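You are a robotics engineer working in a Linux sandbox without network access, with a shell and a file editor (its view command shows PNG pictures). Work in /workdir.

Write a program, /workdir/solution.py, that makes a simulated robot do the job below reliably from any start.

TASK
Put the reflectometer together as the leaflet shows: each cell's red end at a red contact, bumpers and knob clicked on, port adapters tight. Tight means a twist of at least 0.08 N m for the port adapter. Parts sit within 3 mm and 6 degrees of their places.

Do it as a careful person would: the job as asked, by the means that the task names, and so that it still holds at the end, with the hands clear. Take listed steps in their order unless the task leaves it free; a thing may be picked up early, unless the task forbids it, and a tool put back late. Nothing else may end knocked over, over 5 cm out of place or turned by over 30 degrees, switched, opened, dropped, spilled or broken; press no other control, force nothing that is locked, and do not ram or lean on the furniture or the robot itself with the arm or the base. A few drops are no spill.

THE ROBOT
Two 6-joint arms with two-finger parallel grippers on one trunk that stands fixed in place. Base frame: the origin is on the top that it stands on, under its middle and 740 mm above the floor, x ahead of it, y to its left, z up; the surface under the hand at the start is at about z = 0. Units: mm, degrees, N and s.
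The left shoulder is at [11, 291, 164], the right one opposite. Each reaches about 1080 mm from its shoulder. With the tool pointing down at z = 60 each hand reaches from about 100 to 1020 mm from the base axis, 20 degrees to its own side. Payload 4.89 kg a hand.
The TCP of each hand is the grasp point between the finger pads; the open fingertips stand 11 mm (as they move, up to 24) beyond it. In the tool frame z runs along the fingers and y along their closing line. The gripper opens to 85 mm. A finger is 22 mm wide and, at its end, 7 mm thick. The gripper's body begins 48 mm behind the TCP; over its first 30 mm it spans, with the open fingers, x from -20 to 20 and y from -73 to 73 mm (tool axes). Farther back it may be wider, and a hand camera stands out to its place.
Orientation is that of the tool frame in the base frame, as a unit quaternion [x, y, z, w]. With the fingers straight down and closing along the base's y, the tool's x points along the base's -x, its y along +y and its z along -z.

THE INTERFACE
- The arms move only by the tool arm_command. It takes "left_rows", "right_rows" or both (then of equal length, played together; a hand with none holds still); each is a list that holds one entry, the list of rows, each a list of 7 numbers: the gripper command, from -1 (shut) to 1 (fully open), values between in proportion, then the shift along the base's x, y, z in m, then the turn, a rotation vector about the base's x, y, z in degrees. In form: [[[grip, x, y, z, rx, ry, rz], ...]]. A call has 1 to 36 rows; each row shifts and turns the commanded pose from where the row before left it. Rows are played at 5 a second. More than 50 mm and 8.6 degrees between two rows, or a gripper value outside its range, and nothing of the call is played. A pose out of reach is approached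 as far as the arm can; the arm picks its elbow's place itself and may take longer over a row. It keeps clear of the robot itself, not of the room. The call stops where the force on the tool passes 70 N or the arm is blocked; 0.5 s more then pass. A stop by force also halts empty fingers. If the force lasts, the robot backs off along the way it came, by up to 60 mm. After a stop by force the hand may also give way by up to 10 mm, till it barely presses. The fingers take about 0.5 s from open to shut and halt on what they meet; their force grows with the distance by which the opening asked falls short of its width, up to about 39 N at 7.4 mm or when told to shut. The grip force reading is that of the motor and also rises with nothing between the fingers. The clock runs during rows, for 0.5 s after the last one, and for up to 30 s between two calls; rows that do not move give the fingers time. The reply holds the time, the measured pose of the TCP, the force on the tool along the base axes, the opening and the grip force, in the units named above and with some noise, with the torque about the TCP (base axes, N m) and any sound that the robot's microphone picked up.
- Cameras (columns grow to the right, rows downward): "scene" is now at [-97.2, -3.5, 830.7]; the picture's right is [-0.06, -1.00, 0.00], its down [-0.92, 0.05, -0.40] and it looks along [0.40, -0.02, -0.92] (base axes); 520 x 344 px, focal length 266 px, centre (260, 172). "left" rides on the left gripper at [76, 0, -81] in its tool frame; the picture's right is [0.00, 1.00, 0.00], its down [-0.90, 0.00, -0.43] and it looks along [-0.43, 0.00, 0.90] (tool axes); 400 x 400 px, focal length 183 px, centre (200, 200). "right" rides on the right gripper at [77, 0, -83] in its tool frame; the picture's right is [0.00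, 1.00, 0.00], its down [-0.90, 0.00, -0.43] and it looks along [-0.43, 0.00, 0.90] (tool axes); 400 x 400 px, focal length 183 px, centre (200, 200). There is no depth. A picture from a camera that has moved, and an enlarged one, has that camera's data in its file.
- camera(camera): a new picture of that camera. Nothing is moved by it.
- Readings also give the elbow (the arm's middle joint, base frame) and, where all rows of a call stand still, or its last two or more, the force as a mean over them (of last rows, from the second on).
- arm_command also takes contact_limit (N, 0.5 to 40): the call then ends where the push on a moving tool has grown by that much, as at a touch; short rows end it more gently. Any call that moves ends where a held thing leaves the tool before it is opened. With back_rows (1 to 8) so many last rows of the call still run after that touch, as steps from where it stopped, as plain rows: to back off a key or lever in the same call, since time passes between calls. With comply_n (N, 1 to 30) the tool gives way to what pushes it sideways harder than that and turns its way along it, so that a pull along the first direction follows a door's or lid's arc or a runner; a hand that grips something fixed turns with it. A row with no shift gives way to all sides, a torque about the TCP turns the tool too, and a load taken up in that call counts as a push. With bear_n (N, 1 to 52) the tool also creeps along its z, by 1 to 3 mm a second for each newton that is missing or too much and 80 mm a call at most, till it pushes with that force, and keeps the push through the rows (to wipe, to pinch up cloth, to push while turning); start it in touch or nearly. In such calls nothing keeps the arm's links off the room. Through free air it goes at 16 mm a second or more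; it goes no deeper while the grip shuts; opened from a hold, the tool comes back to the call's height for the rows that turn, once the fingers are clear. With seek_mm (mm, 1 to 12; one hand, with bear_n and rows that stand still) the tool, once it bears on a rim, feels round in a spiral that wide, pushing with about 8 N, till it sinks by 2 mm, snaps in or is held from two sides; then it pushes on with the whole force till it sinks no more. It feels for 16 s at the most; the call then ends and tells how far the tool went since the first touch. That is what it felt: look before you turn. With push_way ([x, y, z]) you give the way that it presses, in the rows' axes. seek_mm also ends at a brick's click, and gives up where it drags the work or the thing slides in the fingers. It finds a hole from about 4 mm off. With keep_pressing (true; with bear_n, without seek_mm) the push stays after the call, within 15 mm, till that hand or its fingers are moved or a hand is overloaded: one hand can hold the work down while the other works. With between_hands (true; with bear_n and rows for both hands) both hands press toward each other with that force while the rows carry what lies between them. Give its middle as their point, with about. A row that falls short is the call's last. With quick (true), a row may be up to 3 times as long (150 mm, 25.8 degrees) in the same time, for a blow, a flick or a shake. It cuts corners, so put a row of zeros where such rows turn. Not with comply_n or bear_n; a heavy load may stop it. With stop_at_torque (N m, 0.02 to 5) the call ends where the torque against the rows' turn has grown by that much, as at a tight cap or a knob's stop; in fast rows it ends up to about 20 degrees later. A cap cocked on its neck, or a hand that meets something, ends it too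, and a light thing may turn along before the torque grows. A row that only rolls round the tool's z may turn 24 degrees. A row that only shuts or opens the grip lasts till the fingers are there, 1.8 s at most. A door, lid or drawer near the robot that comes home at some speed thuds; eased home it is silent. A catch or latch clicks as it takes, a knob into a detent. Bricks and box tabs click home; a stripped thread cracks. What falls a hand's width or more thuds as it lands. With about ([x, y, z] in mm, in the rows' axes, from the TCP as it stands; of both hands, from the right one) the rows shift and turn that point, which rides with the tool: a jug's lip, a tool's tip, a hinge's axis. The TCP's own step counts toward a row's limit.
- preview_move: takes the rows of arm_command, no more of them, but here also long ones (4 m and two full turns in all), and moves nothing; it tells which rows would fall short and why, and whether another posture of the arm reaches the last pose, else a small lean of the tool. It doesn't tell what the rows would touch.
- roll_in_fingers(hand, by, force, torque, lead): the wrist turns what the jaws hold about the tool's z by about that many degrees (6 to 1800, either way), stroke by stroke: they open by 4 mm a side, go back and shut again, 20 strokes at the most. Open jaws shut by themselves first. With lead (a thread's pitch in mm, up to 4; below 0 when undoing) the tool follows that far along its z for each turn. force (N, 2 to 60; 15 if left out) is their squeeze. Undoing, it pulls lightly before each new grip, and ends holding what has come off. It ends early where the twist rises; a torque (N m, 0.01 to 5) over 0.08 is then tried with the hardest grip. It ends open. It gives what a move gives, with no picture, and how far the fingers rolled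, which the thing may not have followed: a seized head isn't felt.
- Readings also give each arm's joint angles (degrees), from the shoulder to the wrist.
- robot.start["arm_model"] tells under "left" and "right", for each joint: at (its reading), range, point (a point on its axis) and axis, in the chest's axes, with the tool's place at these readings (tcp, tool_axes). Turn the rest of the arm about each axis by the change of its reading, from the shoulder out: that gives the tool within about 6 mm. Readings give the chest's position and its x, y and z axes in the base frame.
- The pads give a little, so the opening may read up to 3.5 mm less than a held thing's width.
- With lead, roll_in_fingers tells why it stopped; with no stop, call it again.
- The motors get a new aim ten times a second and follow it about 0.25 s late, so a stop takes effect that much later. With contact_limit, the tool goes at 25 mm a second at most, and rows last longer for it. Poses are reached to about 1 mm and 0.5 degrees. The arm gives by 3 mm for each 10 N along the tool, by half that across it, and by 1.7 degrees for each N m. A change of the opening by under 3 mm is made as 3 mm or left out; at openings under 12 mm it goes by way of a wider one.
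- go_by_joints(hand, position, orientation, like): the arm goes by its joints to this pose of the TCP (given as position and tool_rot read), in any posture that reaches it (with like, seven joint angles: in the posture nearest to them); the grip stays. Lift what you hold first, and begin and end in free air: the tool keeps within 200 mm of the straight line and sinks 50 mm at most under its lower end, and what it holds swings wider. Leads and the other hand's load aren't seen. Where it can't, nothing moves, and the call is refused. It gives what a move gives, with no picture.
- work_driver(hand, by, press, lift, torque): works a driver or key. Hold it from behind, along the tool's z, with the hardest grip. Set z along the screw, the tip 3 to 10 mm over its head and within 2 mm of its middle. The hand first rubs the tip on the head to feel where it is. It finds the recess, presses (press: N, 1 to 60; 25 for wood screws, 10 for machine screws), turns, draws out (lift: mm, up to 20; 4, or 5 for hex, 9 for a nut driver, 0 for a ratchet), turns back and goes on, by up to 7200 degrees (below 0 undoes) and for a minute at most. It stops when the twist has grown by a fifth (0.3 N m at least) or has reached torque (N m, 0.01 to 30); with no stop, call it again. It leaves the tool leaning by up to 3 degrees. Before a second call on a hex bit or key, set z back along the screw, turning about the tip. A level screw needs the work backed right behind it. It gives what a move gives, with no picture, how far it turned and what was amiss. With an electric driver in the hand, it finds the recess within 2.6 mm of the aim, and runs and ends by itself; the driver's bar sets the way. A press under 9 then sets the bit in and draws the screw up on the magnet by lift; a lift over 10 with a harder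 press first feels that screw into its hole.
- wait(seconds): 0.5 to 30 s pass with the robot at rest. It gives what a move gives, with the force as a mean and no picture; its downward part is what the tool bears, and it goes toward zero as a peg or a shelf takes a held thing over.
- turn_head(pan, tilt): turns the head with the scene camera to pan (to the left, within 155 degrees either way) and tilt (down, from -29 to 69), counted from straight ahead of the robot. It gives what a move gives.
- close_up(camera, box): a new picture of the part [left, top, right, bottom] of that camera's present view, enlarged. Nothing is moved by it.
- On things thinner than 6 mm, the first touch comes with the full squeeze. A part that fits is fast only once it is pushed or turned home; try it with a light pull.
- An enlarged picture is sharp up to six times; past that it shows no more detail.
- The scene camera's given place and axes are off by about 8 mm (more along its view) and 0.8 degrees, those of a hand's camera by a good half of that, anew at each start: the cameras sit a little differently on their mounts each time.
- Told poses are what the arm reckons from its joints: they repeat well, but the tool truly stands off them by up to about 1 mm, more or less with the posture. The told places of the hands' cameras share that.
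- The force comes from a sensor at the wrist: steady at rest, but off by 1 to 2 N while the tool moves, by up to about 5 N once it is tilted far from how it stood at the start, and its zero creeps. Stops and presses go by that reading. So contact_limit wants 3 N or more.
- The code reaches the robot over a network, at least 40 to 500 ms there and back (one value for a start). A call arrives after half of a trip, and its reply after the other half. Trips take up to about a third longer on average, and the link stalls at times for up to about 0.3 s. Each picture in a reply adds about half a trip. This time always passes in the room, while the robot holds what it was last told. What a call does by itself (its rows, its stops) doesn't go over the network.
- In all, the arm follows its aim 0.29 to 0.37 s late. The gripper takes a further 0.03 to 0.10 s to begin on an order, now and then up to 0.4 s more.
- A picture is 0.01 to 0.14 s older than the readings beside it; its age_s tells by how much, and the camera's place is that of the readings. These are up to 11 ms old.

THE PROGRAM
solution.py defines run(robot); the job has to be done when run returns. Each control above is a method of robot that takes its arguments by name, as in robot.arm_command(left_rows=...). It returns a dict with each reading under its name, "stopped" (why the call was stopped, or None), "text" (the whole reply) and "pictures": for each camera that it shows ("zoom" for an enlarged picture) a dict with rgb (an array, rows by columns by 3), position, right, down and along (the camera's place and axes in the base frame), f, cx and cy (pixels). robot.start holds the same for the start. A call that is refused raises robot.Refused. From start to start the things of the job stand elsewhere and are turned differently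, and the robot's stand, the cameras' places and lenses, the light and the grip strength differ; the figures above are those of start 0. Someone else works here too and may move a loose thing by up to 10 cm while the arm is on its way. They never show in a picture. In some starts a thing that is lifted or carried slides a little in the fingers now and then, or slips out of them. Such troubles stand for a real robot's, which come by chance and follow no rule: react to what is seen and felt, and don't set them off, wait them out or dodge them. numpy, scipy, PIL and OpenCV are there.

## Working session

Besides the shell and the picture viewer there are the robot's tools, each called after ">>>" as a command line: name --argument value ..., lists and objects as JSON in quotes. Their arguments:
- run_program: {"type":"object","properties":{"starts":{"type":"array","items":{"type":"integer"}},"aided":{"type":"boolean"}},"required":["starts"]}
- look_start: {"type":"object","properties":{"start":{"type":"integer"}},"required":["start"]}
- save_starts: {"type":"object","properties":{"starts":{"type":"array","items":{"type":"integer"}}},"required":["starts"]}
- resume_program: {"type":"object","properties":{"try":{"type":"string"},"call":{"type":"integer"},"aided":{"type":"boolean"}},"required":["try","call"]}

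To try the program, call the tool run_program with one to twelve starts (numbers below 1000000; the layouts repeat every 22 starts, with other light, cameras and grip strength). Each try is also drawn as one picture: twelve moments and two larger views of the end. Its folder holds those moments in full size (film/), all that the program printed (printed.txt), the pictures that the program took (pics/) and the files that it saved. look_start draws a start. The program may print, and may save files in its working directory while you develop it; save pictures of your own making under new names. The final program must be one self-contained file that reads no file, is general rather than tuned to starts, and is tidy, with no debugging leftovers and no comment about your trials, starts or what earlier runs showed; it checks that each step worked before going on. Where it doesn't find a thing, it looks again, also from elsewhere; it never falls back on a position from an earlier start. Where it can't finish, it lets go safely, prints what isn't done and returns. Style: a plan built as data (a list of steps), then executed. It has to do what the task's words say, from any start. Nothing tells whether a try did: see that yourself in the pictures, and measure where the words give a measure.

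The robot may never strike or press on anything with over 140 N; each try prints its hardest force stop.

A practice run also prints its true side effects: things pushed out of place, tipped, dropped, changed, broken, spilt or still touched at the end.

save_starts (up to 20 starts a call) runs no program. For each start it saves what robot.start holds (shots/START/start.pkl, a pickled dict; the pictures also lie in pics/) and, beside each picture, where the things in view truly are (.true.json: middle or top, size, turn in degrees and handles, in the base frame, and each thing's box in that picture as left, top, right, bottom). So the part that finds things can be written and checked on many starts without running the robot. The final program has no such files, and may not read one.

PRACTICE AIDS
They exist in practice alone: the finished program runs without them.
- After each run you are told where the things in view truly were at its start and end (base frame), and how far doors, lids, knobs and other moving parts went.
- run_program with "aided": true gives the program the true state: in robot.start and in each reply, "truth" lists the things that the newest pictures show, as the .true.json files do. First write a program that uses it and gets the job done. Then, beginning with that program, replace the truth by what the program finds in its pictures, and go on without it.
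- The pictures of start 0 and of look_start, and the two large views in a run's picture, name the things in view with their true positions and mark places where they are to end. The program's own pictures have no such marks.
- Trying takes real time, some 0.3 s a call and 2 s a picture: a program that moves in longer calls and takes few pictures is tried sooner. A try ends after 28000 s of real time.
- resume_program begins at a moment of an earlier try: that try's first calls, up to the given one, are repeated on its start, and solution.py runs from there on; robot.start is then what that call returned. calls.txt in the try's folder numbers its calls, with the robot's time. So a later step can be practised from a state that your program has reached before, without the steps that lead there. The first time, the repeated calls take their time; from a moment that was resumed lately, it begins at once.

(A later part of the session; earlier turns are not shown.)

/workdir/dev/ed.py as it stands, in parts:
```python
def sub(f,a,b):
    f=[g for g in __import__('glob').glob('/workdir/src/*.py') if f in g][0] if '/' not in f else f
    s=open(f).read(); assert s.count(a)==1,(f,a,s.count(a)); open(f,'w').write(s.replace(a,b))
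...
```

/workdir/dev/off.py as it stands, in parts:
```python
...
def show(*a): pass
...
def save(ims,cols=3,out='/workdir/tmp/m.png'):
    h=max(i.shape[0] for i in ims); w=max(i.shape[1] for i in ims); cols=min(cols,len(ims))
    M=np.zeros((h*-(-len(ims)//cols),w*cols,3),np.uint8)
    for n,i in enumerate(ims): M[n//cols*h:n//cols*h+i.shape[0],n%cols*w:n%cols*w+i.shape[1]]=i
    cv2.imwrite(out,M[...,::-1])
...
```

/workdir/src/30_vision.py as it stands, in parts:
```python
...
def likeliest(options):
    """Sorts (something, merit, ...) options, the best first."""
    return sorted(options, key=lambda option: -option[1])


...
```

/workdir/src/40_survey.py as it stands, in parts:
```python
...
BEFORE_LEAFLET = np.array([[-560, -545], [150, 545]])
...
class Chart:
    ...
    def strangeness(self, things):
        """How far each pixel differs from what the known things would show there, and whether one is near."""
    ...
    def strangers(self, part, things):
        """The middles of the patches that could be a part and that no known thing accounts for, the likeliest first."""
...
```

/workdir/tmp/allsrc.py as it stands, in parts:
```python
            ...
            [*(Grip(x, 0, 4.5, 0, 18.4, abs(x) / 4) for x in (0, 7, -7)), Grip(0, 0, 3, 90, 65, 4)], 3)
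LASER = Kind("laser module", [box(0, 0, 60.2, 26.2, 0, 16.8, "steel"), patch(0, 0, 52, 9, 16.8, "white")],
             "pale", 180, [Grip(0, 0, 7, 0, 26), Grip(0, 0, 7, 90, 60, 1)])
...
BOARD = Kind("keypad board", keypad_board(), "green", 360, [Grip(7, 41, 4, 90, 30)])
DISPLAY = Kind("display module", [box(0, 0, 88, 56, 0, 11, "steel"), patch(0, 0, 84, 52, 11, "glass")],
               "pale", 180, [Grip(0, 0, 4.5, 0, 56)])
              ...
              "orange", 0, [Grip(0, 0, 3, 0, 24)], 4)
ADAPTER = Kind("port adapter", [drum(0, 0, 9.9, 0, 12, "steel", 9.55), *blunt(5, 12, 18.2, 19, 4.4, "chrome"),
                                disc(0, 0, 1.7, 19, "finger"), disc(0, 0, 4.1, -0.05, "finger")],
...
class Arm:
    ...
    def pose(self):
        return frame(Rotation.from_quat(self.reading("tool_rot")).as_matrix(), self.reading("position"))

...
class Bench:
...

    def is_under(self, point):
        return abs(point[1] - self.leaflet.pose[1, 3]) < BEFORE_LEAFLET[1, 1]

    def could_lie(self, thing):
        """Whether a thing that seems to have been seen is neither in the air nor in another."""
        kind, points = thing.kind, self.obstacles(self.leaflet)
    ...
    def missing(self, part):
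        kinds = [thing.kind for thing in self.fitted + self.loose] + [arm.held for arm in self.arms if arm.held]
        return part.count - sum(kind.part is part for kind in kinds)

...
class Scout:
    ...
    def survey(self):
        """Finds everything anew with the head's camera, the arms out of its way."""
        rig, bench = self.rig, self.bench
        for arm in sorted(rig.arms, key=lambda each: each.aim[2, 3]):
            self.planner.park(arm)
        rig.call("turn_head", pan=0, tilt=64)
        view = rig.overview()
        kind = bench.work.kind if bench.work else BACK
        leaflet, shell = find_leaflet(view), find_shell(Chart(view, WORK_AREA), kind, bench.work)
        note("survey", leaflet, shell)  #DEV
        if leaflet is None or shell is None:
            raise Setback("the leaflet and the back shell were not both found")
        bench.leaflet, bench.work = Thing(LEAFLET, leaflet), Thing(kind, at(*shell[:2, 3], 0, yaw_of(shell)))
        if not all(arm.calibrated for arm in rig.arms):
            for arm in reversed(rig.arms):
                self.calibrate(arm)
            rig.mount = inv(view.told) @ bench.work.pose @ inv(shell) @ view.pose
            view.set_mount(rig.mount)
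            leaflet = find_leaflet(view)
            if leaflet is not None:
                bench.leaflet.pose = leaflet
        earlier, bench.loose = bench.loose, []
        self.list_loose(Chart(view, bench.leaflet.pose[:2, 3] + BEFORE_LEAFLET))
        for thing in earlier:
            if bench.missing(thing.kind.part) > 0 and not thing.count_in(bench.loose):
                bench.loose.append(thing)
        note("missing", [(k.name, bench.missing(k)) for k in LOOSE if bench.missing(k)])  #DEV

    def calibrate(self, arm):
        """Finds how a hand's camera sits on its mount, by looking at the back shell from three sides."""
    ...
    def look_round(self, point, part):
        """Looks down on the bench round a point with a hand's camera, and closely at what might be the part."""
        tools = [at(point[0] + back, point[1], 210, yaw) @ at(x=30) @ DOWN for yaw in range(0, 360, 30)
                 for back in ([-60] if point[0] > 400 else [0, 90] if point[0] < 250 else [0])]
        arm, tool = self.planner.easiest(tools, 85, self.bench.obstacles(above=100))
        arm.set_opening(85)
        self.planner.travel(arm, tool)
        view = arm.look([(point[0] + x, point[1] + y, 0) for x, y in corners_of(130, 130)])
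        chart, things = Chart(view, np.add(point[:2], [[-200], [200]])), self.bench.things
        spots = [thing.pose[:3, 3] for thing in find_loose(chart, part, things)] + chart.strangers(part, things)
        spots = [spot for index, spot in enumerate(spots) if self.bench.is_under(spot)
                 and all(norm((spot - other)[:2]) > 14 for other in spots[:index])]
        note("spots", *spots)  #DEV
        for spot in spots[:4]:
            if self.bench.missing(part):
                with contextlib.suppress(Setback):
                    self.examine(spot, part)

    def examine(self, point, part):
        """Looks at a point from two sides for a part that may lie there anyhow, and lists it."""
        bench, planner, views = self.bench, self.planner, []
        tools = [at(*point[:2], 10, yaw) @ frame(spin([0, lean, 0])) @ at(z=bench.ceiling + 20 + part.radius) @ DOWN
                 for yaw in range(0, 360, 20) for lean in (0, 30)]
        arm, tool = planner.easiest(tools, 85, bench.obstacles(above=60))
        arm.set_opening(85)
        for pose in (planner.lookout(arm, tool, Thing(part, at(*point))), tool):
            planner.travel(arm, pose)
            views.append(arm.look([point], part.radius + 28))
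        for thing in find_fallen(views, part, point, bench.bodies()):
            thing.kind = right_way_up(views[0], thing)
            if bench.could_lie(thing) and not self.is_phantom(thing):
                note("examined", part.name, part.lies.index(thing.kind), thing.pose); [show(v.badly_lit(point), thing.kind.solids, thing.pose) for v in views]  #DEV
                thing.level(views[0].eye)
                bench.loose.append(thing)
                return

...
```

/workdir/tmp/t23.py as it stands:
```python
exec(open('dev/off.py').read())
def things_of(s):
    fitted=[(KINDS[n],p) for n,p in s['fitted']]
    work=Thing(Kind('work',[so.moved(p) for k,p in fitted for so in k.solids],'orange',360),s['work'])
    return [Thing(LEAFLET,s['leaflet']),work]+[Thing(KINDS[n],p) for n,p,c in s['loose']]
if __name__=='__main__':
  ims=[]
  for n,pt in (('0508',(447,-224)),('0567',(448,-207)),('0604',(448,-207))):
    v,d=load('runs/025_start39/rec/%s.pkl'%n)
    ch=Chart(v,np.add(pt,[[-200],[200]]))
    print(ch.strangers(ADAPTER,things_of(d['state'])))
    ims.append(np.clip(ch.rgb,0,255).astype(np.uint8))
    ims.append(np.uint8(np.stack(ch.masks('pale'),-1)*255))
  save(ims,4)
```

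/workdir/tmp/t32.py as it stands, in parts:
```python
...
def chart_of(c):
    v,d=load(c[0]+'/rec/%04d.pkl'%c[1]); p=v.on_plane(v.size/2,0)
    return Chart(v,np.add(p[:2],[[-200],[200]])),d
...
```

```bash
cd /workdir && cat dev/ed.py dev/off.py dev/harness.py; cat tmp/t25.py tmp/t32.py; cat tmp/stress.py; cat tmp/drop.py
```

```text
def sub(f,a,b):
    f=[g for g in __import__('glob').glob('/workdir/src/*.py') if f in g][0] if '/' not in f else f
    s=open(f).read(); assert s.count(a)==1,(f,a,s.count(a)); open(f,'w').write(s.replace(a,b))
def between_marks(f,a,b,new):
    f=[g for g in __import__('glob').glob('/workdir/src/*.py') if f in g][0] if '/' not in f else f
    s=open(f).read(); assert s.count(a)==1,(a,s.count(a)); i=s.index(a); j=s.index(b,i) if b else len(s); open(f,'w').write(s[:i]+new+s[j:])
"""offline helpers"""
import sys, pickle, glob, os
sys.path.insert(0,'/workdir')
import numpy as np, cv2
src=''.join(open(f).read()+'\n\n' for f in sorted(glob.glob('/workdir/src/*.py')))
exec(compile(src,'allsrc','exec'))
open('/workdir/tmp/allsrc.py','w').write(src)
RESUME=None; STOP=0
exec(open('/workdir/dev/harness.py').read())
def note(*a): print(*[_fmt(x) for x in a])
_show=show
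def show(*a): pass
def load(f):
    d=pickle.load(open(f,'rb'))
    if d['rgb'].ndim<3: d['rgb']=cv2.imdecode(d['rgb'],1)
    if 'mount' in d:
        v=View(d,d['mount'],d['gain'] if d['gain'] is not None else 1.0); v.robot=[(hand_solids(d['opening']),d['tool'])]
    else:
        v=View(d,np.eye(4)); v=View(d,np.eye(4),white_balance(v))
    return v,d
def overlay(view, solids, pose, others=(), k=2):
    im = (255 * (np.clip(view.rgb, 0, 255) / 255) ** .8).astype(np.uint8)
    im = cv2.resize(im,None,fx=k,fy=k,interpolation=cv2.INTER_CUBIC)
    o = likeliest_outline(view, solids, pose, others, 0.8)
    if len(o.points):
        px = view.project(carry(pose, o.points)); t, f = o.match(pose, .6)
        ok = f & (norm(t - px, axis=1) < 1.6 * np.maximum(.7, .25 * o.scale))
        for p, a in zip((px+.5)*k-.5, ok):
            cv2.circle(im, tuple(np.round(p * 8).astype(int)), 8, (0, 255, 0) if a else (255, 0, 255), -1, cv2.LINE_AA, 3)
    return im
def save(ims,cols=3,out='/workdir/tmp/m.png'):
    h=max(i.shape[0] for i in ims); w=max(i.shape[1] for i in ims); cols=min(cols,len(ims))
    M=np.zeros((h*-(-len(ims)//cols),w*cols,3),np.uint8)
    for n,i in enumerate(ims): M[n//cols*h:n//cols*h+i.shape[0],n%cols*w:n%cols*w+i.shape[1]]=i
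    cv2.imwrite(out,M[...,::-1])
def fitpar(make,par,views,pose,freedom,mf,its=4,fixed=(),pervw=True,search=1.5):
    par=dict(par);keys=[k for k in par if k not in fixed]
    for it in range(its):
        r=fit(views,make(par),pose,(),freedom,mount_freedom=mf);pose=r.pose
        rows=[];ms=[];ws=[]
        alt=[make({**par,k:par[k]+1e-4}) for k in keys];sol=make(par)
        for v in views:
            o=Outline(v,sol,pose,())
            if not len(o.points): continue
            t,f=o.match(pose,search if it<its/2 else .7);m,J=edge_equations(o,pose,t)
            eye=carry(inv(pose),v.eye);D=[]
            for a in alt:
                P=np.vstack([s.edges(eye)[0] for s in a]);d=(P[o.index]-o.points)/1e-4
                d[norm(d,axis=1)>5]=0
                D.append(np.sum(d*J[:,:3],1))
            rows.append(np.c_[J,np.array(D).T]);ms.append(m);ws.append(f*o.strength*np.minimum(o.scale,4)**2)
        J=np.vstack(rows)*np.r_[freedom,mf,[1.5]*len(keys)];m=np.concatenate(ms);w0=np.concatenate(ws);x=np.zeros(J.shape[1])
        for lim in (1,.7,.5,.3,.3):
            w=w0/(1+((m-J@x)/lim)**2)**2
            H=J.T@(J*w[:,None])+np.eye(J.shape[1]);x=np.linalg.solve(H,J.T@(w*m))
        x=x*np.r_[freedom,mf,[1.5]*len(keys)];sd=np.sqrt(np.diag(np.linalg.inv(H)))[12:]*1.5
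        for k,d in zip(keys,x[12:]): par[k]+=d
        pose=nudged(pose,x[:6]);mount=r.mount@frame(spin(x[9:12]),x[6:9])
        if any(mf):
            for v in views: v.set_mount(mount)
    print('support',round(r.support,2),r.edges,'pose',pose[:3,3],round(yaw_of(pose),2),round(tilt_of(pose),2),'mount',mount[:3,3],spin_of(mount))
    print(', '.join(f'{k}={par[k]:.2f}'+('?' if s>.25 else '') for k,s in zip(keys,sd)))
    return par,pose,mount
np.set_printoptions(precision=2,suppress=True,linewidth=200)
import re
KINDS={k.name:k for k in LOOSE+[BACK]}
def state_bodies(s, skip=None):
    out=[([so.moved(p) for n,p in s['fitted'] for so in KINDS[n].solids], s['work'])]
    return out+[(KINDS[n].solids,p) for n,p,c in s['loose'] if skip is None or norm((p-skip)[:2,3])>12]
def gather(name, runs):
    """(view, pose, others, tag) for each logged look at a kind"""
    out=[]
    for r in runs:
        r=glob.glob('/workdir/runs/%s*'%r)[0]; L=open(r+'/log.txt').read().splitlines()
        for i,l in enumerate(L):
            if re.match('(sighted|in hand|inspect) .*'+name,l):
                n=re.search(r'fit/(\d+)',L[i+1]).group(1); v,d=load(r+'/rec/%s.pkl'%n); s=d['state']
                kn=re.match(r'(?:sighted|in hand|inspect) ([a-z ]*[a-z])',l).group(1)
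                if l.startswith('in hand'): p=d['tool']@d['hold']
                else:
                    x,y,z,yaw=map(float,re.search(r'<(\S+) (\S+) (\S+) y(\S+)',l).groups()); p=at(x,y,0,yaw)
                    if l.startswith('inspect'):
                        st=PLAN[len(s['fitted'])-1]; w=s['work']; p=at(*w[:2,3],0,yaw_of(w))@dict(s['fitted'])[st.base.name]@st.seat@at(0,0,0,yaw)
                out.append((v,p,state_bodies(s,p if l.startswith('sighted') else None),kn,l.split()[0]))
    return out
def fitdims(make,par,data,its=6,free=(3,3,.3,.1,.1,3),fixed=()):
    par=dict(par);keys=[k for k in par if k not in fixed];poses=[d[1] for d in data]
    for it in range(its):
        rows=[];ms=[];ws=[];sup=[]
        for j,(v,_,others,kn,tag) in enumerate(data):
            sol=make(par,kn); r=fit([v],sol,shifted(poses[j],UP*(data[j][1]-poses[j])[2,3]),others,free); poses[j]=pose=r.pose; sup.append(r.support)
            o=Outline(v,sol,pose,others)
            if not len(o.points): continue
            t,f=o.match(pose,1.3 if it<its/2 else .6);m,J=edge_equations(o,pose,t)
            eye=carry(inv(pose),v.eye);D=[]
            for k in keys:
                P=np.vstack([s.edges(eye)[0] for s in make({**par,k:par[k]+1e-4},kn)]);d=(P[o.index]-o.points)/1e-4
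                d[norm(d,axis=1)>5]=0; D.append(np.sum(d*J[:,:3],1))
            A=np.zeros((len(m),6*len(data)));A[:,6*j:6*j+6]=J[:,:6]*free*[1,1,.3,1,1,1]
            rows.append(np.c_[np.array(D).T*1.5,A]);ms.append(m);ws.append(f*o.strength*np.minimum(o.scale,4)**2)
        J=np.vstack(rows);m=np.concatenate(ms);w0=np.concatenate(ws);x=np.zeros(J.shape[1])
        for lim in (1,.7,.5,.3,.3):
            w=w0/(1+((m-J@x)/lim)**2)**2;H=J.T@(J*w[:,None])+np.eye(J.shape[1]);x=np.linalg.solve(H,J.T@(w*m))
        sd=np.sqrt(np.diag(np.linalg.inv(H)))*1.5
        for k,d in zip(keys,x*1.5): par[k]+=d
    print('support',np.array(sup),'dz',np.array([(p-d[1])[2,3] for p,d in zip(poses,data)]))
    print(', '.join(f'{k}={par[k]:.2f}'+('?' if s>.25 else '') for k,s in zip(keys,sd)))
    return par,[overlay(d[0],make(par,d[3]),p,d[2],1) for d,p in zip(data,poses)]
os.path.exists('/workdir/tmp/m.png') and os.remove('/workdir/tmp/m.png')
def offjob(rec):
    """a Job in the state of a recorded picture, without a robot"""
    class R:
        start=pickle.load(open(sorted(glob.glob('/workdir/shots/*/start.pkl'))[0],'rb')); Refused=KeyError
        def preview_move(s,**k): return {'text':''}
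        def camera(s,camera): return {'pictures':{camera:s.start['pictures'].get('left') or s.start['pictures']['right']}}
    job=Job(R()); d=pickle.load(open(rec,'rb')); load_state(job,d.get('state',d))
    for a in job.rig.arms:
        if a.held: a.width=min((g.width for g in a.held.grips),key=lambda w:abs(w-d['opening']))
    return job,d
import pickle, time, os
_T0 = time.time()
_N = [0]
_PICS = [0]
def _fmt(a):
    if isinstance(a, np.ndarray) and a.shape == (4, 4):
        return "<%.2f %.2f %.2f y%.2f t%.2f>" % (*a[:3, 3], yaw_of(a), tilt_of(a))
    if isinstance(a, np.ndarray):
        return "[" + " ".join("%.2f" % v for v in a.ravel()) + "]"
    if isinstance(a, (float, np.floating)):
        return "%.2f" % a
    if isinstance(a, Grip):
        return "grip(%g,%g,y%g,w%g)" % (a.x, a.y, a.yaw, a.width)
    return str(a)
def note(*a):
    with open("log.txt", "a") as f:
        print(*[_fmt(x) for x in a], file=f)
class Spy:
    def __init__(s, r):
        s.r, s.start, s.Refused = r, r.start, r.Refused
    def __getattr__(s, name):
        def call(**k):
            _N[0] += 1
            try:
                r = getattr(s.r, name)(**k)
            except s.Refused as e:
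                note("    #%d" % _N[0], name, "REFUSED", e)
                raise
            h = k.get("hand") or ("left" if "left_rows" in k else "right" if "right_rows" in k else None)
            o = {a: b for a, b in k.items() if not a.endswith("_rows") and a not in ("hand", "push_way")}
            if name == "preview_move":
                note("    #%d" % _N[0], "preview", r["text"][:200])
            elif h:
                known = ("left", "right", "time", "chest", "head", "text", "pictures", "stopped", "truth")
                extra = {a: b for a, b in r.items() if not a.startswith(known)}
                note("    #%d" % _N[0], "t%.0f/%.0f" % (r["time"], time.time() - _T0), h[0], len(k.get(h + "_rows", [[]])[0]), o or "", r[h + "_position"], "F", r[h + "_wrist_force"], "Tz", r[h + "_wrist_torque"][2],
                     "o", r[h + "_opening"], r[h + "_finger_force"], r["stopped"] or "", extra or "")
            if "truth" in r and r.get("pictures"):
                s.truth = r["truth"]
            return r
        return call
def record(arm, picture, view):
    _PICS[0] += 1
    if view is not None:
        view.number = _N[0]
    os.makedirs("rec", exist_ok=True)
    d = dict(picture, rgb=cv2.imencode(".png", np.clip(picture["rgb"], 0, 255).astype(np.uint8))[1])
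    if arm:
        d.update(mount=arm.mount, gain=arm.gain, tool=arm.pose, opening=arm.reading("opening"), held=arm.held and arm.held.name, hold=arm.hold, hand=arm.name)
    if _JOB:
        d["state"] = _state(_JOB[0])
    pickle.dump(d, open("rec/%04d.pkl" % _N[0], "wb"))
def show(view, solids, pose, others=()):
    im = (255 * (np.clip(view.rgb, 0, 255) / 255) ** .8).astype(np.uint8)
    o = likeliest_outline(view, solids, pose, others, 0.8)
    if len(o.points):
        px = view.project(carry(pose, o.points)); t, f = o.match(pose, .6)
        ok = f & (norm(t - px, axis=1) < 1.6 * np.maximum(.7, .25 * o.scale))
        for p, a in zip(px, ok):
            cv2.circle(im, tuple(np.round(p * 8).astype(int)), 6, (0, 255, 0) if a else (255, 0, 255), -1, cv2.LINE_AA, 3)
    os.makedirs("fit", exist_ok=True)
    name = "fit/%04d" % getattr(view, "number", _N[0])
    while os.path.exists(name + ".jpg"):
        name += "b"
    cv2.imwrite(name + ".jpg", im[..., ::-1])
    note("      shown", name)
_JOB = []
def _state(job):
    b = job.bench
    return dict(leaflet=b.leaflet and b.leaflet.pose, work=b.work and b.work.pose, loose=[(t.kind.name, t.pose, t.seen_close) for t in b.loose],
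                fitted=[(t.kind.name, t.pose) for t in b.fitted], mount=job.rig.mount,
                arms=[(a.mount, a.gain, a.calibrated, a.aim, a.grip, a.held and a.held.name, a.hold) for a in job.rig.arms])
def checkpoint(job, steps):
    n = len(job.bench.fitted)
    note("=== step", n, steps and steps[0].kind.name, "call", _N[0], "cpu", time.process_time())
    pickle.dump(_state(job), open("state_%02d.pkl" % n, "wb"))
    if STOP and n > STOP:
        steps.clear()
def load_state(job, s):
    kinds, b = {k.name: k for k in LOOSE + [BACK]}, job.bench
    kinds["board stand"] = STAND
    b.leaflet = Thing(LEAFLET, s["leaflet"])
    b.fitted = [Thing(kinds[n], p) for n, p in s["fitted"]]
    b.work = Thing(Kind("work", [so.moved(p.pose) for p in b.fitted for so in p.kind.solids], "orange", 360), s["work"], True)
    b.loose = [Thing(kinds[n], p, c) for n, p, c in s["loose"]]
    job.rig.mount = s["mount"]
    for a, v in zip(job.rig.arms, s["arms"]):
        a.mount, a.gain, a.calibrated, a.aim, a.grip = v[:5]
        a.held, a.hold = v[5] and kinds[v[5]], v[6]
def restore(job):
    _JOB.append(job)
    if not RESUME or job.rig.state["time"] < 5:
        return 0
    s = pickle.load(open(RESUME, "rb"))
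    load_state(job, s.get("state", s))
    if "state" in s:
        for a in job.rig.arms:
            a.aim = a.pose
            if a.held: a.width = min((g.width for g in a.held.grips), key=lambda w: abs(w - a.reading("opening")))
    return len(job.bench.fitted) - 1
def snap(arm, name, box=None):
    if box: p = arm.rig.call("close_up", camera=arm.name, box=box)["pictures"]["zoom"]
    else: p = arm.rig.call("camera", camera=arm.name)["pictures"][arm.name]
    cv2.imwrite(name + ".png", np.asarray(p["rgb"])[..., ::-1])
    pickle.dump(dict(p, mount=arm.mount, gain=arm.gain, tool=arm.pose, opening=arm.reading("opening")), open(name + ".pkl", "wb"))
def measure(arm, tag):
    v = arm.look(carry(arm.pose @ arm.hold, arm.held.cloud), 6)
    res = []
    for b in (-12, -8, -4, 0, 4, 8, 12):
        p = arm.pose @ at(z=20) @ frame(spin([0, b, 0])) @ at(z=-20) @ arm.hold
        r = fit([v.shrunk(2)], arm.held.solids, p, (), (3, 3, 3, 5, 5, 5), 5)
        res.append(fit([v], arm.held.solids, r.pose, (), (3, 3, 3, 5, 5, 5), 2))
    r = max(res, key=lambda r: r.support)
    note(tag, r.support, inv(arm.pose @ arm.hold) @ r.pose, spin_of(inv(arm.pose @ arm.hold) @ r.pose), arm.reading("wrist_torque"))
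    show(v, arm.held.solids, r.pose)
def last_look(job):
    if job.bench.leaflet and not STOP:
        v = job.rig.overview()
        p = find_leaflet(v)
        note("END leaflet", "GONE" if p is None else "%.0f %.0f" % (p[0, 3], yaw_of(p)))
"""replays examinations offline: t25.py runglob [name regex] [verbose]"""
exec(open('tmp/t23.py').read().split("if __name__")[0])
import multiprocessing as mp, time
def cases(pattern):
    out=[]
    for r in sorted(sum((glob.glob('runs/%s*'%p) for p in pattern.split(',')),[])):
        if not os.path.exists(r+'/log.txt'): continue
        L=open(r+'/log.txt').read().splitlines(); recs=sorted(int(os.path.basename(f)[:4]) for f in glob.glob(r+'/rec/*.pkl'))
        name='cell'; n=0
        for i,l in enumerate(L):
            m=re.match(r'(?:=== step \d+|pick|DROPPED) ([a-z ]+?) (call|<|\d)',l)
            if m: name=m[1]
            m=re.match(r'\s+#(\d+)',l)
            if m: n=int(m[1])
            if 'fallen?' in l and 'fallen?' not in L[i-1]:
                b=min(x for x in recs if x>n); a=max(x for x in recs if x<b)
                j=i
                while j<len(L) and re.match(r'\s*(fallen|mark)',L[j]): j+=1
                out.append((r,a,b,name,L[j][:70] if j<len(L) and L[j].startswith('examined') else ''))
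    return out
def do(c):
    global note
    r,a,b,name,was=c; log=[]
    note=lambda *x: log.append(x)
    (v1,d1),(v2,d2)=load(r+'/rec/%04d.pkl'%a),load(r+'/rec/%04d.pkl'%b)
    T=d2['tool']; p=T[:3,3]+T[:3,2]*(10-T[2,3])/T[2,2]
    bench=Bench([]); bench.leaflet,bench.work,*bench.loose=things_of(d2['state'])
    t=time.process_time(); part=KINDS[name]
    found=[x for x,m in find_fallen([v1,v2],part,p,bench.bodies()) if bench.could_lie(x) and m>.6]
    rows=sorted([x for x in log if 'fallen' in x[0] and bench.could_lie(Thing(part.lies[x[1]],x[2]))],key=lambda x:-x[5]+tilt_of(x[2])/400)
    s='%s:%d %-8s %s %.0fs '%(r[5:].replace('_start','s'),a,name[:8],'OK' if found else '--',time.process_time()-t)
    if rows:
        x=rows[0]; s+='%d <%.0f %.0f %.1f y%.0f t%.0f> '%(x[1],*x[2][:3,3],yaw_of(x[2]),tilt_of(x[2]))+' '.join(_fmt(y) for y in x[3:])
        o=[y for y in rows if y[1]!=x[1] or norm((y[2]-x[2])[:3,3])>4 or abs(wrap(yaw_of(y[2])-yaw_of(x[2]),part.lies[x[1]].period or 1))>15]
        if o: s+=' next %d %.2f'%(o[0][1],o[0][5])
    return s+(' WAS'+was.split(name)[1][:3] if was else '')
if __name__=='__main__':
    C=[c for c in cases(sys.argv[1]) if re.search(sys.argv[2] if len(sys.argv)>2 else '',c[0].split('start')[1]+':'+c[3]+':%d'%c[1]+('W' if c[4] else '')) and not('025_start39' in c[0] and c[1]>645)]
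    with mp.Pool(2) as P:
        for s in P.imap(do,C): print(s)
"""replays look_round: t32.py runs"""
exec(open('tmp/t23.py').read().split("if __name__")[0])
import multiprocessing as mp
def note(*a): pass
def cases(pattern):
    out=[]
    for r in sorted(sum((glob.glob('runs/%s*'%p) for p in pattern.split(',')),[])):
        if not os.path.exists(r+'/log.txt'): continue
        L=open(r+'/log.txt').read().splitlines(); recs=sorted(int(os.path.basename(f)[:4]) for f in glob.glob(r+'/rec/*.pkl'))
        name='cell'; n=0
        for i,l in enumerate(L):
            m=re.match(r'(?:=== step \d+|pick|DROPPED) ([a-z ]+?) (call|<|\d)',l)
            if m: name=m[1]
            m=re.match(r'\s+#(\d+)',l)
            if m: n=int(m[1])
            if l.startswith('spots'):
                t=next((x for x in L[i:] if re.match('again|DROPPED|NOT F',x)),'')
                m=re.match(r'again %s <(\S+) (\S+)'%name,t)
                out.append((r,min(x for x in recs if x>n),name,m and np.array(m.groups(),float)))
    return out
def chart_of(c):
    v,d=load(c[0]+'/rec/%04d.pkl'%c[1]); p=v.on_plane(v.size/2,0)
    return Chart(v,np.add(p[:2],[[-200],[200]])),d
def do(c):
    ch,d=chart_of(c); S=ch.strangers(KINDS[c[2]],things_of(d['state']))
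    if c[3] is not None and not ch.view.inside(ch.view.project([*c[3],10])): c=(*c[:3],None)
    r=[i for i,s in enumerate(S) if c[3] is not None and norm(s[:2]-c[3])<18]
    return '%s:%d %s n=%d %s'%(c[0][5:].replace('_start','s'),c[1],c[2][:8],len(S),'rank %d'%r[0] if r else 'MISSED' if c[3] is not None else np.round([s[:2] for s in S[:2]]).astype(int).tolist())
if __name__=='__main__':
    with mp.Pool(2) as P: print(' | '.join(P.map(do,[c for c in cases(sys.argv[1]) if not('025_start39' in c[0] and c[1]>645)])))

_insert = Job.insert
def stress_insert(self, arm, step):
    if not hasattr(self, "rng"):
        self.rng = np.random.default_rng(SEED + int(abs(self.bench.work.pose[0, 3]))); self.dropped = []
    n = len(self.bench.fitted)
    if n not in self.dropped:
        self.dropped.append(n)
        if self.rng.random() < CHANCE.get(step.kind.name, CHANCE[None]):
            P, kind = self.planner, arm.held
            seat = self.bring(arm, P.deliveries(arm, arm.load, arm.hold, arm.width, self.bench.seats_of(step)))
            for _ in range(20):
                spot = carry(self.bench.work.pose, self.rng.uniform(-1, 1, 3) * [105, 65, 0])
                if kind.large: spot = carry(self.bench.work.pose, self.rng.uniform(-1, 1, 3) * [130, 110, 0] * self.rng.choice([0.1, 1, 1]))
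                way = at(yaw=self.rng.uniform(0, 360))[:3, 0] * self.rng.uniform(3, 25)
                tool = P.hover(frame(seat, spot) @ inv(arm.hold), kind, arm.hold)
                poses = [shifted(tool, way * k) for k in range(-3, 3)]
                if min(P.clearance(arm, p) for p in poses) > 13 and P.allows(arm, poses[0], poses[-1]):
                    P.travel(arm, poses[0])
                    rows = arm.rows(poses[1:], arm.aim)
                    arm.set_opening(arm.width + 8)
                    for r in rows[2:]: r[0] = arm.grip
                    self.rig.call("arm_command", **{arm.name + "_rows": [rows]})
                    arm.aim, arm.held = poses[-1], None
                    note("DROPPED", kind.name, inv(self.bench.work.pose) @ frame(seat, spot))
                    raise Lost("dropped on purpose", arm.pose[:3, 3])
    return _insert(self, arm, step)
Job.insert = stress_insert
ATTEMPTS = 9
_search = Scout.search
def stress_search(self, part, point=None):
    if getattr(self, "fails", 0) > 0: raise Setback("gave up")
    try: _search(self, part, point)
    except Setback:
        self.fails = 1; note("NOT FOUND"); raise
Scout.search = stress_search

class Done(Exception): pass
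def fake_insert(self, arm, step):
    note("RECOVERED", arm.held.name, "t", self.rig.state["time"])
    self.scout.find_hold(arm)
    if self.drops == 0:
        self.set_down(arm, step); raise Done()
    self.drops -= 1
    place = self.bring(arm, self.planner.clearing(arm, step))
    base = place @ inv(arm.hold)
    for _ in range(30):
        lean, yaw, h = RNG.uniform(*LEAN), RNG.uniform(-180, 180), RNG.uniform(*HEIGHT)
        tool = at(*place[:2, 3], h, yaw) @ frame(spin([0, lean, 0])) @ DOWN @ at(z=-20)
        if self.planner.strain(arm, tool, 50, self.bench.obstacles()) < 3 and self.planner.allows(arm, shifted(tool, UP*40), tool):
            break
    self.planner.travel(arm, shifted(tool, UP*40)); arm.go(tool)
    kind, arm.held = arm.held, None
    arm.jaws(min(arm.width + 25, 85))
    arm.go(shifted(tool, UP*40))
    note("DROPPED", kind.name, lean, h, place)
    self.fresh = True
    raise Lost("dropped on purpose", place[:3, 3])
Job.insert = fake_insert
def run(robot):
    robot = Spy(robot); job = Job(robot); restore(job)
    for kind, n in SEQ:
        step = Step(kind, BACK, at(0, 0, 40), 5)
        job.drops, last, count = n, None, 0
        try:
            while count < 6:
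                job.fresh = False
                try:
                    job.attempt(step, last, 14 + 10 * count, False); last = None
                except Setback as e:
                    note("SETBACK", e)
                    last = e.point if isinstance(e, Lost) else None
                count = 0 if job.fresh else count + 1
                if job.fresh: job.planner.forget_failures()
            note("GAVE UP", kind.name)
            job.stand_clear(step)
        except Done:
            pass
_choose = Job.choose
def choose(self, step, last):
    t = _choose(self, step, last)
    c = [x for x in self.bench.loose if x.kind.part is step.kind and x.seen_close]
    return c[-1] if c else t
Job.choose = choose
def search(self, part, point=None):
    missing = self.bench.missing(part)
    for look in [functools.partial(self.look_round, point, part)] * (point is not None) + [self.survey]:
        with contextlib.suppress(Setback):
            look()
        if self.bench.missing(part) < missing:
            return
    note("NOT FOUND", part.name)
    raise Done()
Scout.search = search
```

```bash
cd /workdir && cat > tmp/e1.py <<'EOF'
exec(open('dev/ed.py').read())
sub('58','''        for spot in spots[:4]:
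            if self.bench.missing(part):
                with contextlib.suppress(Setback):
                    self.examine(spot, part)
''','''        best = [], 0.6
        for spot in spots[:5]:
            with contextlib.suppress(Setback):
                best = best if best[1] > 0.85 else likeliest([best, self.examine(spot, part)])[0]
        self.bench.loose += best[0]
''')
sub('58','''"""Looks at a point from two sides for a part that may lie there anyhow, and lists it."""''','''"""Looks at a point from two sides for a part that may lie there anyhow; gives what is found and its merit."""''')
sub('58','''part.radius + 28))
        for thing in find_fallen''','''1.4 * part.radius + 24))
        for thing, merit in find_fallen''')
sub('58','''thing.pose); [show(v.badly''','''thing.pose, merit); [show(v.badly''')
sub('58','''                bench.loose.append(thing)
                return

''','''                return [thing], merit
        return [], 0.0

''')
sub('55','''    def is_under(self, point):
        return abs(point[1] - self.leaflet.pose[1, 3]) < BEFORE_LEAFLET[1, 1]
''','''    def is_under(self, point):
        """Whether a point is over the bench's top, and not where the robot stands on it."""
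        feet = np.array([(0, 0), *(arm.shoulder[:2] for arm in self.arms)])
        return abs(point[1] - self.leaflet.pose[1, 3]) < BEFORE_LEAFLET[1, 1] and norm(feet - point[:2], axis=1).min() > 72
''')
EOF
python3 tmp/e1.py && time python3 tmp/t25.py 025,026,027,028,029 'W' 2>&1 | tail -80
```

```text
025s23:45 cell     OK 7s 0 <104 116 3.2 y86 t0> 0.85 1.00 0.99 1.00  next 0 0.62 WAS 0 
025s23:205 red key  OK 6s 0 <520 -255 0.0 y-0 t0> 0.73 0.98 0.93 1.00 flat next 2 0.51 WAS 0 
025s23:347 front sh OK 22s 0 <223 437 -0.0 y-67 t0> 0.73 0.98 0.93 1.00 flat next 0 0.54 WAS 0 
025s27:288 display  OK 19s 0 <174 97 -0.0 y20 t0> 0.94 1.00 1.14 1.00 flat next 0 0.38 WAS 0 
025s28:97 cell     OK 6s 0 <217 -414 -0.0 y-74 t0> 0.97 0.98 1.17 1.00 flat next 0 0.84 WAS 0 
025s28:176 detector OK 16s 2 <321 -525 -0.0 y126 t0> 1.00 1.00 1.20 1.00 flat next 0 1.20 WAS 0 
025s39:82 cell     OK 6s 0 <283 -234 5.8 y-6 t1> 0.71 0.99 0.86 1.00  next 0 0.66 WAS 0 
025s39:101 cell     OK 5s 0 <281 -234 5.6 y-6 t1> 0.73 1.00 0.88 1.00  WAS 0 
025s39:638 port ada -- 9s 1 <508 -107 0.0 y7 t0> 0.24 0.74 0.31 0.35 flat next 3 0.29 WAS 1 
025s46:69 cell     OK 6s 0 <186 -152 -0.0 y-137 t0> 0.88 0.98 1.08 1.00 flat next 0 0.78 WAS 0 
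025s48:139 detector OK 17s 0 <311 -254 0.0 y33 t0> 0.99 1.00 1.19 1.00 flat next 2 1.19 WAS 0 
025s53:135 detector OK 17s 1 <350 -437 -0.0 y-25 t0> 0.85 1.00 1.05 1.00 flat next 2 0.66 WAS 1 
025s53:162 detector OK 17s 2 <371 -340 -1.8 y1 t3> 0.85 1.00 1.00 1.00  next 0 0.98 WAS 2 
025s53:347 blue key OK 5s 0 <152 -489 0.0 y-0 t0> 0.77 1.00 0.97 1.00 flat next 2 0.64 WAS 0 
025s53:436 green ke OK 5s 0 <336 -337 0.0 y-0 t0> 0.78 0.99 0.98 1.00 flat next 2 0.54 WAS 0 
026s42:24 port ada OK 10s 1 <357 -292 0.0 y17 t0> 0.53 1.00 0.73 1.00 flat next 3 0.67 WAS 1 
026s42:123 port ada OK 10s 1 <357 -294 -1.1 y14 t2> 0.60 1.00 0.75 1.00  next 3 0.77 WAS 1 
026s42:139 port ada OK 10s 1 <437 -245 -4.2 y-34 t2> 0.67 1.02 0.82 1.00  next 1 0.75 WAS 1 
026s42:192 port ada OK 10s 1 <437 -245 -1.9 y-33 t3> 0.66 0.98 0.81 1.00  next 3 0.85 WAS 1 
026s42:288 red key  OK 5s 2 <298 136 0.9 y-0 t0> 0.97 1.00 1.17 1.00 flat next 2 0.99 WAS 2 
026s42:299 red key  OK 5s 2 <297 136 0.9 y0 t0> 0.97 0.98 1.17 1.00 flat next 2 0.87 WAS 2 
026s42:315 red key  -- 5s 1 <166 45 0.0 y-13 t0> 0.43 0.51 0.55 0.89 flat next 1 0.53 WAS 2 
026s42:342 blue key OK 5s 1 <414 -232 -0.9 y133 t5> 0.81 1.00 0.96 1.00  next 2 0.67 WAS 1 
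027s42:29 port ada OK 10s 1 <373 -250 -1.4 y-67 t1> 0.66 1.00 0.81 1.00  next 3 0.78 WAS 1 
027s42:69 port ada OK 10s 2 <391 -274 -1.5 y-1 t4> 0.71 1.00 0.86 1.00  next 2 0.82 WAS 2 
027s42:125 port ada OK 10s 0 <370 -248 0.0 y0 t0> 0.75 1.00 0.95 1.00 flat next 3 0.61 WAS 0 
027s42:159 port ada -- 10s 3 <388 -240 -0.0 y53 t0> 0.33 1.00 0.53 1.00 flat next 1 0.53 WAS 1 
027s42:220 red key  OK 6s 1 <249 145 -0.9 y159 t5> 0.92 1.00 1.07 1.00  next 1 0.64 WAS 1 
028s42:28 red key  OK 7s 1 <352 99 -0.0 y106 t0> 0.86 1.00 1.06 1.00 flat next 2 0.74 WAS 1 
028s42:69 red key  OK 7s 2 <352 156 0.9 y0 t0> 0.97 0.98 1.17 1.00 flat next 1 0.77 WAS 2 
028s42:114 red key  OK 5s 1 <255 132 0.0 y-64 t3> 0.76 1.00 0.91 1.00  next 1 0.61 WAS 1 
028s42:173 blue key OK 5s 1 <402 54 -0.0 y-21 t0> 0.86 0.96 1.06 1.00 flat next 2 0.73 WAS 1 
028s42:239 blue key OK 5s 0 <439 1 -0.0 y-0 t0> 0.73 0.95 0.93 1.00 flat next 1 0.56 WAS 0 
028s42:264 blue key OK 6s 1 <448 124 0.0 y105 t6> 0.82 1.00 0.97 1.00  next 2 0.70 WAS 1 
028s42:416 corner b OK 5s 0 <102 102 0.0 y-0 t0> 0.98 1.00 1.18 1.00 flat next 2 0.89 WAS 0 
028s42:440 corner b OK 6s 2 <200 140 -0.0 y-0 t0> 1.00 1.00 1.20 1.00 flat next 0 0.87 WAS 2 
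028s42:497 corner b OK 5s 1 <510 235 -0.0 y-67 t0> 0.97 1.00 1.17 1.00 flat next 1 0.85 WAS 1 
029s14:49 cell     OK 6s 0 <374 206 18.6 y-17 t36> 0.91 1.00 1.06 1.00  next 0 0.53 WAS 0 
029s14:146 laser mo OK 21s 0 <255 121 20.0 y-8 t23> 0.96 0.66 1.10 0.91  next 2 1.10 WAS 0 
029s14:178 detector OK 18s 2 <180 38 0.0 y-14 t0> 1.00 1.00 1.20 1.00 flat next 0 1.20 WAS 0 
029s14:232 keypad b OK 20s 0 <285 149 26.4 y-100 t8> 0.90 0.86 1.02 0.83  next 0 0.30 WAS 0 
029s14:375 display  OK 19s 0 <324 182 32.8 y80 t4> 0.98 0.97 1.13 0.96  WAS 0 
029s14:417 front sh OK 21s 0 <294 162 40.2 y-99 t10> 0.82 0.96 0.94 0.79  next 0 0.27 WAS 0 
029s14:500 corner b OK 5s 0 <331 98 40.4 y0 t1> 0.88 1.00 1.03 1.00  next 2 0.77 WAS 0 
029s14:715 port ada OK 13s 0 <264 121 41.6 y-1 t16> 0.81 1.00 0.93 0.84  next 1 0.58 WAS 0 
029s15:47 cell     OK 8s 0 <210 -9 6.2 y-102 t7> 0.86 0.97 1.01 1.00  next 0 0.62 WAS 0 
029s15:88 cell     OK 7s 0 <270 12 3.2 y-176 t1> 0.94 1.00 1.09 1.00  next 0 0.86 WAS 0 
029s15:154 laser mo OK 22s 3 <325 -71 -0.0 y125 t0> 0.83 1.00 1.03 1.00 flat next 3 0.59 WAS 3 
029s15:241 keypad b OK 21s 0 <293 124 16.1 y-159 t18> 0.82 0.99 0.97 1.00  next 0 0.49 WAS 0 
029s15:317 blue key OK 5s 0 <395 -111 -0.0 y0 t0> 0.71 1.00 0.91 1.00 flat next 2 0.51 WAS 0 
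029s15:338 blue key OK 6s 0 <154 24 24.1 y2 t41> 0.82 1.00 0.97 1.00  next 1 0.96 WAS 0 
029s15:396 yellow k OK 5s 1 <206 78 -2.6 y116 t4> 0.85 1.00 1.00 1.00  next 1 0.64 WAS 1 
029s15:506 green ke -- 6s 1 <210 16 23.5 y113 t28> 0.39 1.00 0.26 0.12  next 1 0.25 WAS 1 
029s15:524 green ke -- 6s 0 <217 -8 22.6 y-0 t37> 0.53 0.97 0.30 0.05  next 1 0.26 WAS 1 
029s15:587 display  OK 21s 0 <579 -310 -0.0 y42 t0> 0.86 1.00 1.06 1.00 flat next 0 0.53 WAS 0 
029s15:667 display  -- 3s 0 <35 -18 0.0 y-19 t0> 0.03 0.00 0.05 0.00 flat next 0 0.05 WAS 0 
029s19:49 cell     OK 6s 0 <206 59 17.0 y-104 t28> 0.88 1.00 1.03 1.00  WAS 0 
029s19:95 cell     OK 6s 0 <270 29 11.1 y35 t16> 0.90 1.00 1.05 1.00  next 0 0.42 WAS 0 
029s19:303 green ke OK 6s 1 <241 134 -0.0 y79 t0> 0.81 1.00 1.01 1.00 flat next 1 0.56 WAS 1 
029s19:361 display  -- 9s 0 <-4 -9 -0.0 y90 t0> 0.24 0.44 0.38 1.00 flat next 0 0.32 WAS 0 
029s2:67 cell     OK 6s 0 <178 -147 -0.0 y-138 t0> 0.91 1.01 1.11 1.00 flat next 0 0.80 WAS 0 
029s2:137 laser mo -- 21s 0 <270 -12 0.0 y10 t0> 0.93 0.79 0.53 0.02 flat next 2 0.52 WAS 2 
029s20:105 cell     OK 6s 0 <214 30 10.1 y89 t14> 0.83 1.00 0.97 0.95  next 0 0.48 WAS 0 
029s20:121 cell     OK 6s 0 <214 30 9.9 y89 t14> 0.80 1.00 0.95 0.95  next 0 0.49 WAS 0 
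029s4:68 cell     OK 8s 0 <211 29 19.8 y75 t39> 0.82 1.00 0.97 0.99  next 0 0.48 WAS 0 
029s4:87 cell     OK 6s 0 <251 14 -2.4 y-0 t0> 0.88 1.00 1.03 1.00  next 0 0.43 WAS 0 
029s4:146 cell     OK 7s 0 <182 36 22.3 y-95 t48> 0.89 1.00 1.04 1.00  next 0 0.48 WAS 0 
029s4:277 red key  OK 6s 0 <195 136 26.2 y-0 t1> 0.67 1.00 0.82 0.98  next 2 0.72 WAS 0 
029s7:145 detector OK 18s 2 <349 184 -0.0 y58 t0> 0.50 1.00 0.70 1.00 flat next 1 0.67 WAS 2 
029s7:391 front sh OK 22s 0 <269 54 38.3 y-92 t4> 0.83 0.98 0.96 0.85  next 0 0.31 WAS 0 
029s7:562 port ada OK 10s 0 <428 64 -2.9 y0 t3> 0.82 1.00 0.97 1.00  next 2 0.71 WAS 0 
029s7:615 port ada OK 10s 0 <312 -21 39.9 y-0 t0> 0.77 1.00 0.92 0.97  next 2 0.71 WAS 0 
029s9:93 cell     OK 5s 0 <233 -507 0.0 y73 t0> 0.96 0.98 1.16 1.00 flat next 0 0.94 WAS 0 
029s9:130 cell     OK 6s 0 <350 -67 20.2 y17 t39> 0.94 1.00 1.09 0.99  next 0 0.40 WAS 0 
029s9:284 laser mo OK 21s 2 <308 -26 23.5 y94 t47> 0.79 1.00 0.93 0.96  next 0 0.92 WAS 0 
029s9:301 laser mo -- 20s 0 <214 -95 -0.0 y94 t0> 0.61 0.78 0.38 0.04 flat next 2 0.38 WAS 2 
real	6m26.725s
user	12m39.835s
sys	0m4.563s
```

```bash
cd /workdir && time python3 tmp/t32.py 025,026,027,028,029 2>&1 | tail -20; sed -n 1,40p tmp/t23.py
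```

```text
025s23:42 cell n=1 [[104, 112]] | 025s23:202 red key  n=1 rank 0 | 025s23:328 front sh n=0 [] | 025s23:333 front sh n=0 [] | 025s23:336 front sh n=0 [] | 025s23:339 front sh n=0 [] | 025s23:344 front sh n=1 rank 0 | 025s27:285 display  n=6 rank 0 | 025s28:94 cell n=1 rank 0 | 025s28:173 detector n=5 rank 0 | 025s39:79 cell n=2 rank 0 | 025s39:98 cell n=2 rank 0 | 025s39:508 port ada n=3 MISSED | 025s39:545 port ada n=3 [[600, 156], [392, 272]] | 025s39:567 port ada n=3 MISSED | 025s39:604 port ada n=4 rank 3 | 025s39:638 port ada n=11 [[324, 52], [322, -16]] | 025s46:66 cell n=1 rank 0 | 025s48:136 detector n=4 rank 0 | 025s53:132 detector n=2 rank 0 | 025s53:159 detector n=1 rank 0 | 025s53:292 blue key n=0 [] | 025s53:295 blue key n=1 rank 0 | 025s53:303 blue key n=0 [] | 025s53:306 blue key n=0 [] | 025s53:313 blue key n=0 [] | 025s53:316 blue key n=0 [] | 025s53:319 blue key n=0 [] | 025s53:325 blue key n=0 [] | 025s53:328 blue key n=0 [] | 025s53:341 blue key n=0 [] | 025s53:344 blue key n=1 rank 0 | 025s53:433 green ke n=4 rank 0 | 026s42:21 port ada n=5 MISSED | 026s42:32 port ada n=5 MISSED | 026s42:62 port ada n=16 [[397, 400], [440, 352]] | 026s42:110 port ada n=8 [[435, -245], [355, -292]] | 026s42:131 port ada n=7 [[435, -244], [357, -291]] | 026s42:148 port ada n=10 [[435, -243], [357, -292]] | 026s42:179 port ada n=8 [[435, -244], [356, -294]] | 026s42:200 port ada n=9 [[437, -243], [358, -293]] | 026s42:236 port ada n=9 [[435, -245], [357, -292]] | 026s42:285 red key  n=1 [[298, 139]] | 026s42:296 red key  n=1 [[299, 138]] | 026s42:307 red key  n=2 [[300, 138], [168, 52]] | 026s42:339 blue key n=1 rank 0 | 027s42:21 port ada n=9 rank 0 | 027s42:66 port ada n=6 rank 0 | 027s42:122 port ada n=3 rank 0 | 027s42:146 port ada n=4 rank 0 | 027s42:217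 red key  n=2 rank 0 | 028s42:25 red key  n=1 rank 0 | 028s42:66 red key  n=1 rank 0 | 028s42:111 red key  n=3 rank 0 | 028s42:170 blue key n=1 rank 0 | 028s42:236 blue key n=1 rank 0 | 028s42:261 blue key n=1 rank 0 | 028s42:351 jog knob n=3 [[374, -336], [483, -415]] | 028s42:375 jog knob n=3 [[374, -336], [468, -570]] | 028s42:413 corner b n=2 [[111, 106], [408, 128]] | 028s42:437 corner b n=3 rank 0 | 028s42:494 corner b n=2 rank 0 | 029s14:46 cell n=1 rank 0 | 029s14:133 laser mo n=4 MISSED | 029s14:175 detector n=4 rank 0 | 029s14:229 keypad b n=2 MISSED | 029s14:372 display  n=1 rank 0 | 029s14:414 front sh n=1 rank 0 | 029s14:497 corner b n=1 rank 0 | 029s14:642 port ada n=9 MISSED | 029s14:679 port ada n=4 [[418, 348], [472, 372]] | 029s14:712 port ada n=10 rank 0 | 029s15:44 cell n=2 rank 0 | 029s15:85 cell n=1 rank 0 | 029s15:151 laser mo n=2 rank 0 | 029s15:238 keypad b n=2 MISSED | 029s15:314 blue key n=1 rank 0 | 029s15:335 blue key n=1 rank 0 | 029s15:393 yellow k n=1 rank 0 | 029s15:469 green ke n=3 MISSED | 029s15:498 green ke n=5 rank 1 | 029s15:511 green ke n=6 rank 2 | 029s15:587 display  n=3 rank 0 | 029s15:604 display  n=2 [[330, -67], [174, 3]] | 029s15:629 display  n=3 [[190, -12], [225, 54]] | 029s15:650 display  n=2 [[63, -440], [124, -388]] | 029s15:662 display  n=3 [[37, -26], [205, -47]] | 029s15:674 display  n=3 [[215, -34], [-38, 24]] | 029s15:702 display  n=3 [[190, -10], [216, 53]] | 029s15:723 display  n=2 [[191, -305], [93, -425]] | 029s15:737 display  n=3 [[335, -36], [178, 1]] | 029s15:755 display  n=4 [[168, 12], [272, 58]] | 029s15:776 display  n=2 [[170, 298], [84, 470]] | 029s15:784 display  n=0 [] | 029s15:787 display  n=1 [[313, 37]] | 029s15:795 display  n=1 [[312, -21]] | 029s15:810 display  n=0 [] | 029s19:46 cell n=2 rank 0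 | 029s19:92 cell n=2 rank 0 | 029s19:300 green ke n=8 rank 0 | 029s19:361 display  n=4 [[19, -2], [21, -2]] | 029s19:368 display  n=5 [[230, 73], [140, -20]] | 029s19:402 display  n=3 [[227, 75], [165, -9]] | 029s19:422 display  n=2 [[244, -344], [106, -668]] | 029s19:430 display  n=1 [[100, -352]] | 029s19:437 display  n=3 [[46, 2], [11, 15]] | 029s19:456 display  n=1 [[157, 186]] | 029s19:463 display  n=1 [[219, 304]] | 029s19:466 display  n=2 [[307, 2], [270, 78]] | 029s19:482 display  n=0 [] | 029s19:485 display  n=0 [] | 029s2:64 cell n=1 rank 0 | 029s2:129 laser mo n=5 MISSED | 029s20:102 cell n=2 rank 0 | 029s20:118 cell n=2 rank 0 | 029s4:65 cell n=3 rank 0 | 029s4:84 cell n=2 rank 0 | 029s4:143 cell n=2 rank 0 | 029s4:274 red key  n=2 rank 0 | 029s4:364 green ke n=7 [[138, 144], [198, 123]] | 029s4:398 green ke n=3 [[285, 138], [254, 140]] | 029s4:418 green ke n=1 [[54, -474]] | 029s4:421 green ke n=10 [[123, 104], [300, 64]] | 029s4:444 green ke n=11 [[300, 128], [214, 73]] | 029s4:470 green ke n=0 [] | 029s4:473 green ke n=0 [] | 029s4:476 green ke n=1 [[216, 132]] | 029s4:484 green ke n=1 [[272, 55]] | 029s4:494 green ke n=0 [] | 029s7:142 detector n=8 rank 0 | 029s7:388 front sh n=1 rank 0 | 029s7:559 port ada n=9 rank 0 | 029s7:612 port ada n=6 rank 0 | 029s9:90 cell n=1 rank 0 | 029s9:127 cell n=2 rank 0 | 029s9:179 laser mo n=3 MISSED | 029s9:215 laser mo n=8 [[511, 169], [510, 258]] | 029s9:247 laser mo n=8 [[512, 169], [510, 257]] | 029s9:281 laser mo n=8 rank 4 | 029s9:298 laser mo n=8 MISSED
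exec(open('dev/off.py').read())
def things_of(s):
    fitted=[(KINDS[n],p) for n,p in s['fitted']]
    work=Thing(Kind('work',[so.moved(p) for k,p in fitted for so in k.solids],'orange',360),s['work'])
    return [Thing(LEAFLET,s['leaflet']),work]+[Thing(KINDS[n],p) for n,p,c in s['loose']]
if __name__=='__main__':
  ims=[]
  for n,pt in (('0508',(447,-224)),('0567',(448,-207)),('0604',(448,-207))):
    v,d=load('runs/025_start39/rec/%s.pkl'%n)
    ch=Chart(v,np.add(pt,[[-200],[200]]))
    print(ch.strangers(ADAPTER,things_of(d['state'])))
    ims.append(np.clip(ch.rgb,0,255).astype(np.uint8))
    ims.append(np.uint8(np.stack(ch.masks('pale'),-1)*255))
  save(ims,4)
real	0m22.620s
user	0m42.902s
sys	0m1.515s
```

```bash
cd /workdir && cat > tmp/t33.py <<'EOF'
exec(open('tmp/t32.py').read().split("if __name__")[0])
ims=[]
for r,n,name in [('029_start4',364,'green key cap'),('029_start19',361,'display module'),('029_start2',129,'laser module'),('029_start9',179,'laser module'),('029_start14',133,'laser module'),('029_start14',642,'port adapter')]:
    ch,d=chart_of(('runs/'+r,n)); th=things_of(d['state'])
    S=ch.strangers(KINDS[name],th)
    st,_=ch.strangeness(th)
    a=np.clip(ch.rgb,0,255).astype(np.uint8).copy(); b=cv2.applyColorMap(np.uint8(np.clip(st/0.7,0,1)*255*ch.valid),cv2.COLORMAP_JET)[...,::-1].copy()
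    for i,s in enumerate(S[:5]):
        p=tuple(int(x) for x in s[:2]-ch.corner); cv2.putText(a,str(i),p,0,.5,(255,0,255),2)
    ims+=[a,b]
save(ims,4)
EOF
python3 tmp/t33.py
```

```text
Traceback (most recent call last):
  File "/workdir/tmp/t33.py", line 1, in <module>
    exec(open('tmp/t32.py').read().split("if __name__")[0])
    ~~~~^^^^^^^^^^^^^^^^^^^^^^^^^^^^^^^^^^^^^^^^^^^^^^^^^^^
  File "<string>", line 2
    exec(open('tmp/t23.py').read().split("
                                         ^
SyntaxError: unterminated string literal (detected at line 2)
```

View /workdir/tmp/m.png

```text
The path /workdir/tmp/m.png does not exist. Please provide a valid path.
```

```bash
cd /workdir && sed -i '1s/.*/exec(open("tmp\/t32.py").read().rsplit("if __name__",1)[0])/' tmp/t33.py && python3 tmp/t33.py
```

```text
(no output)
```

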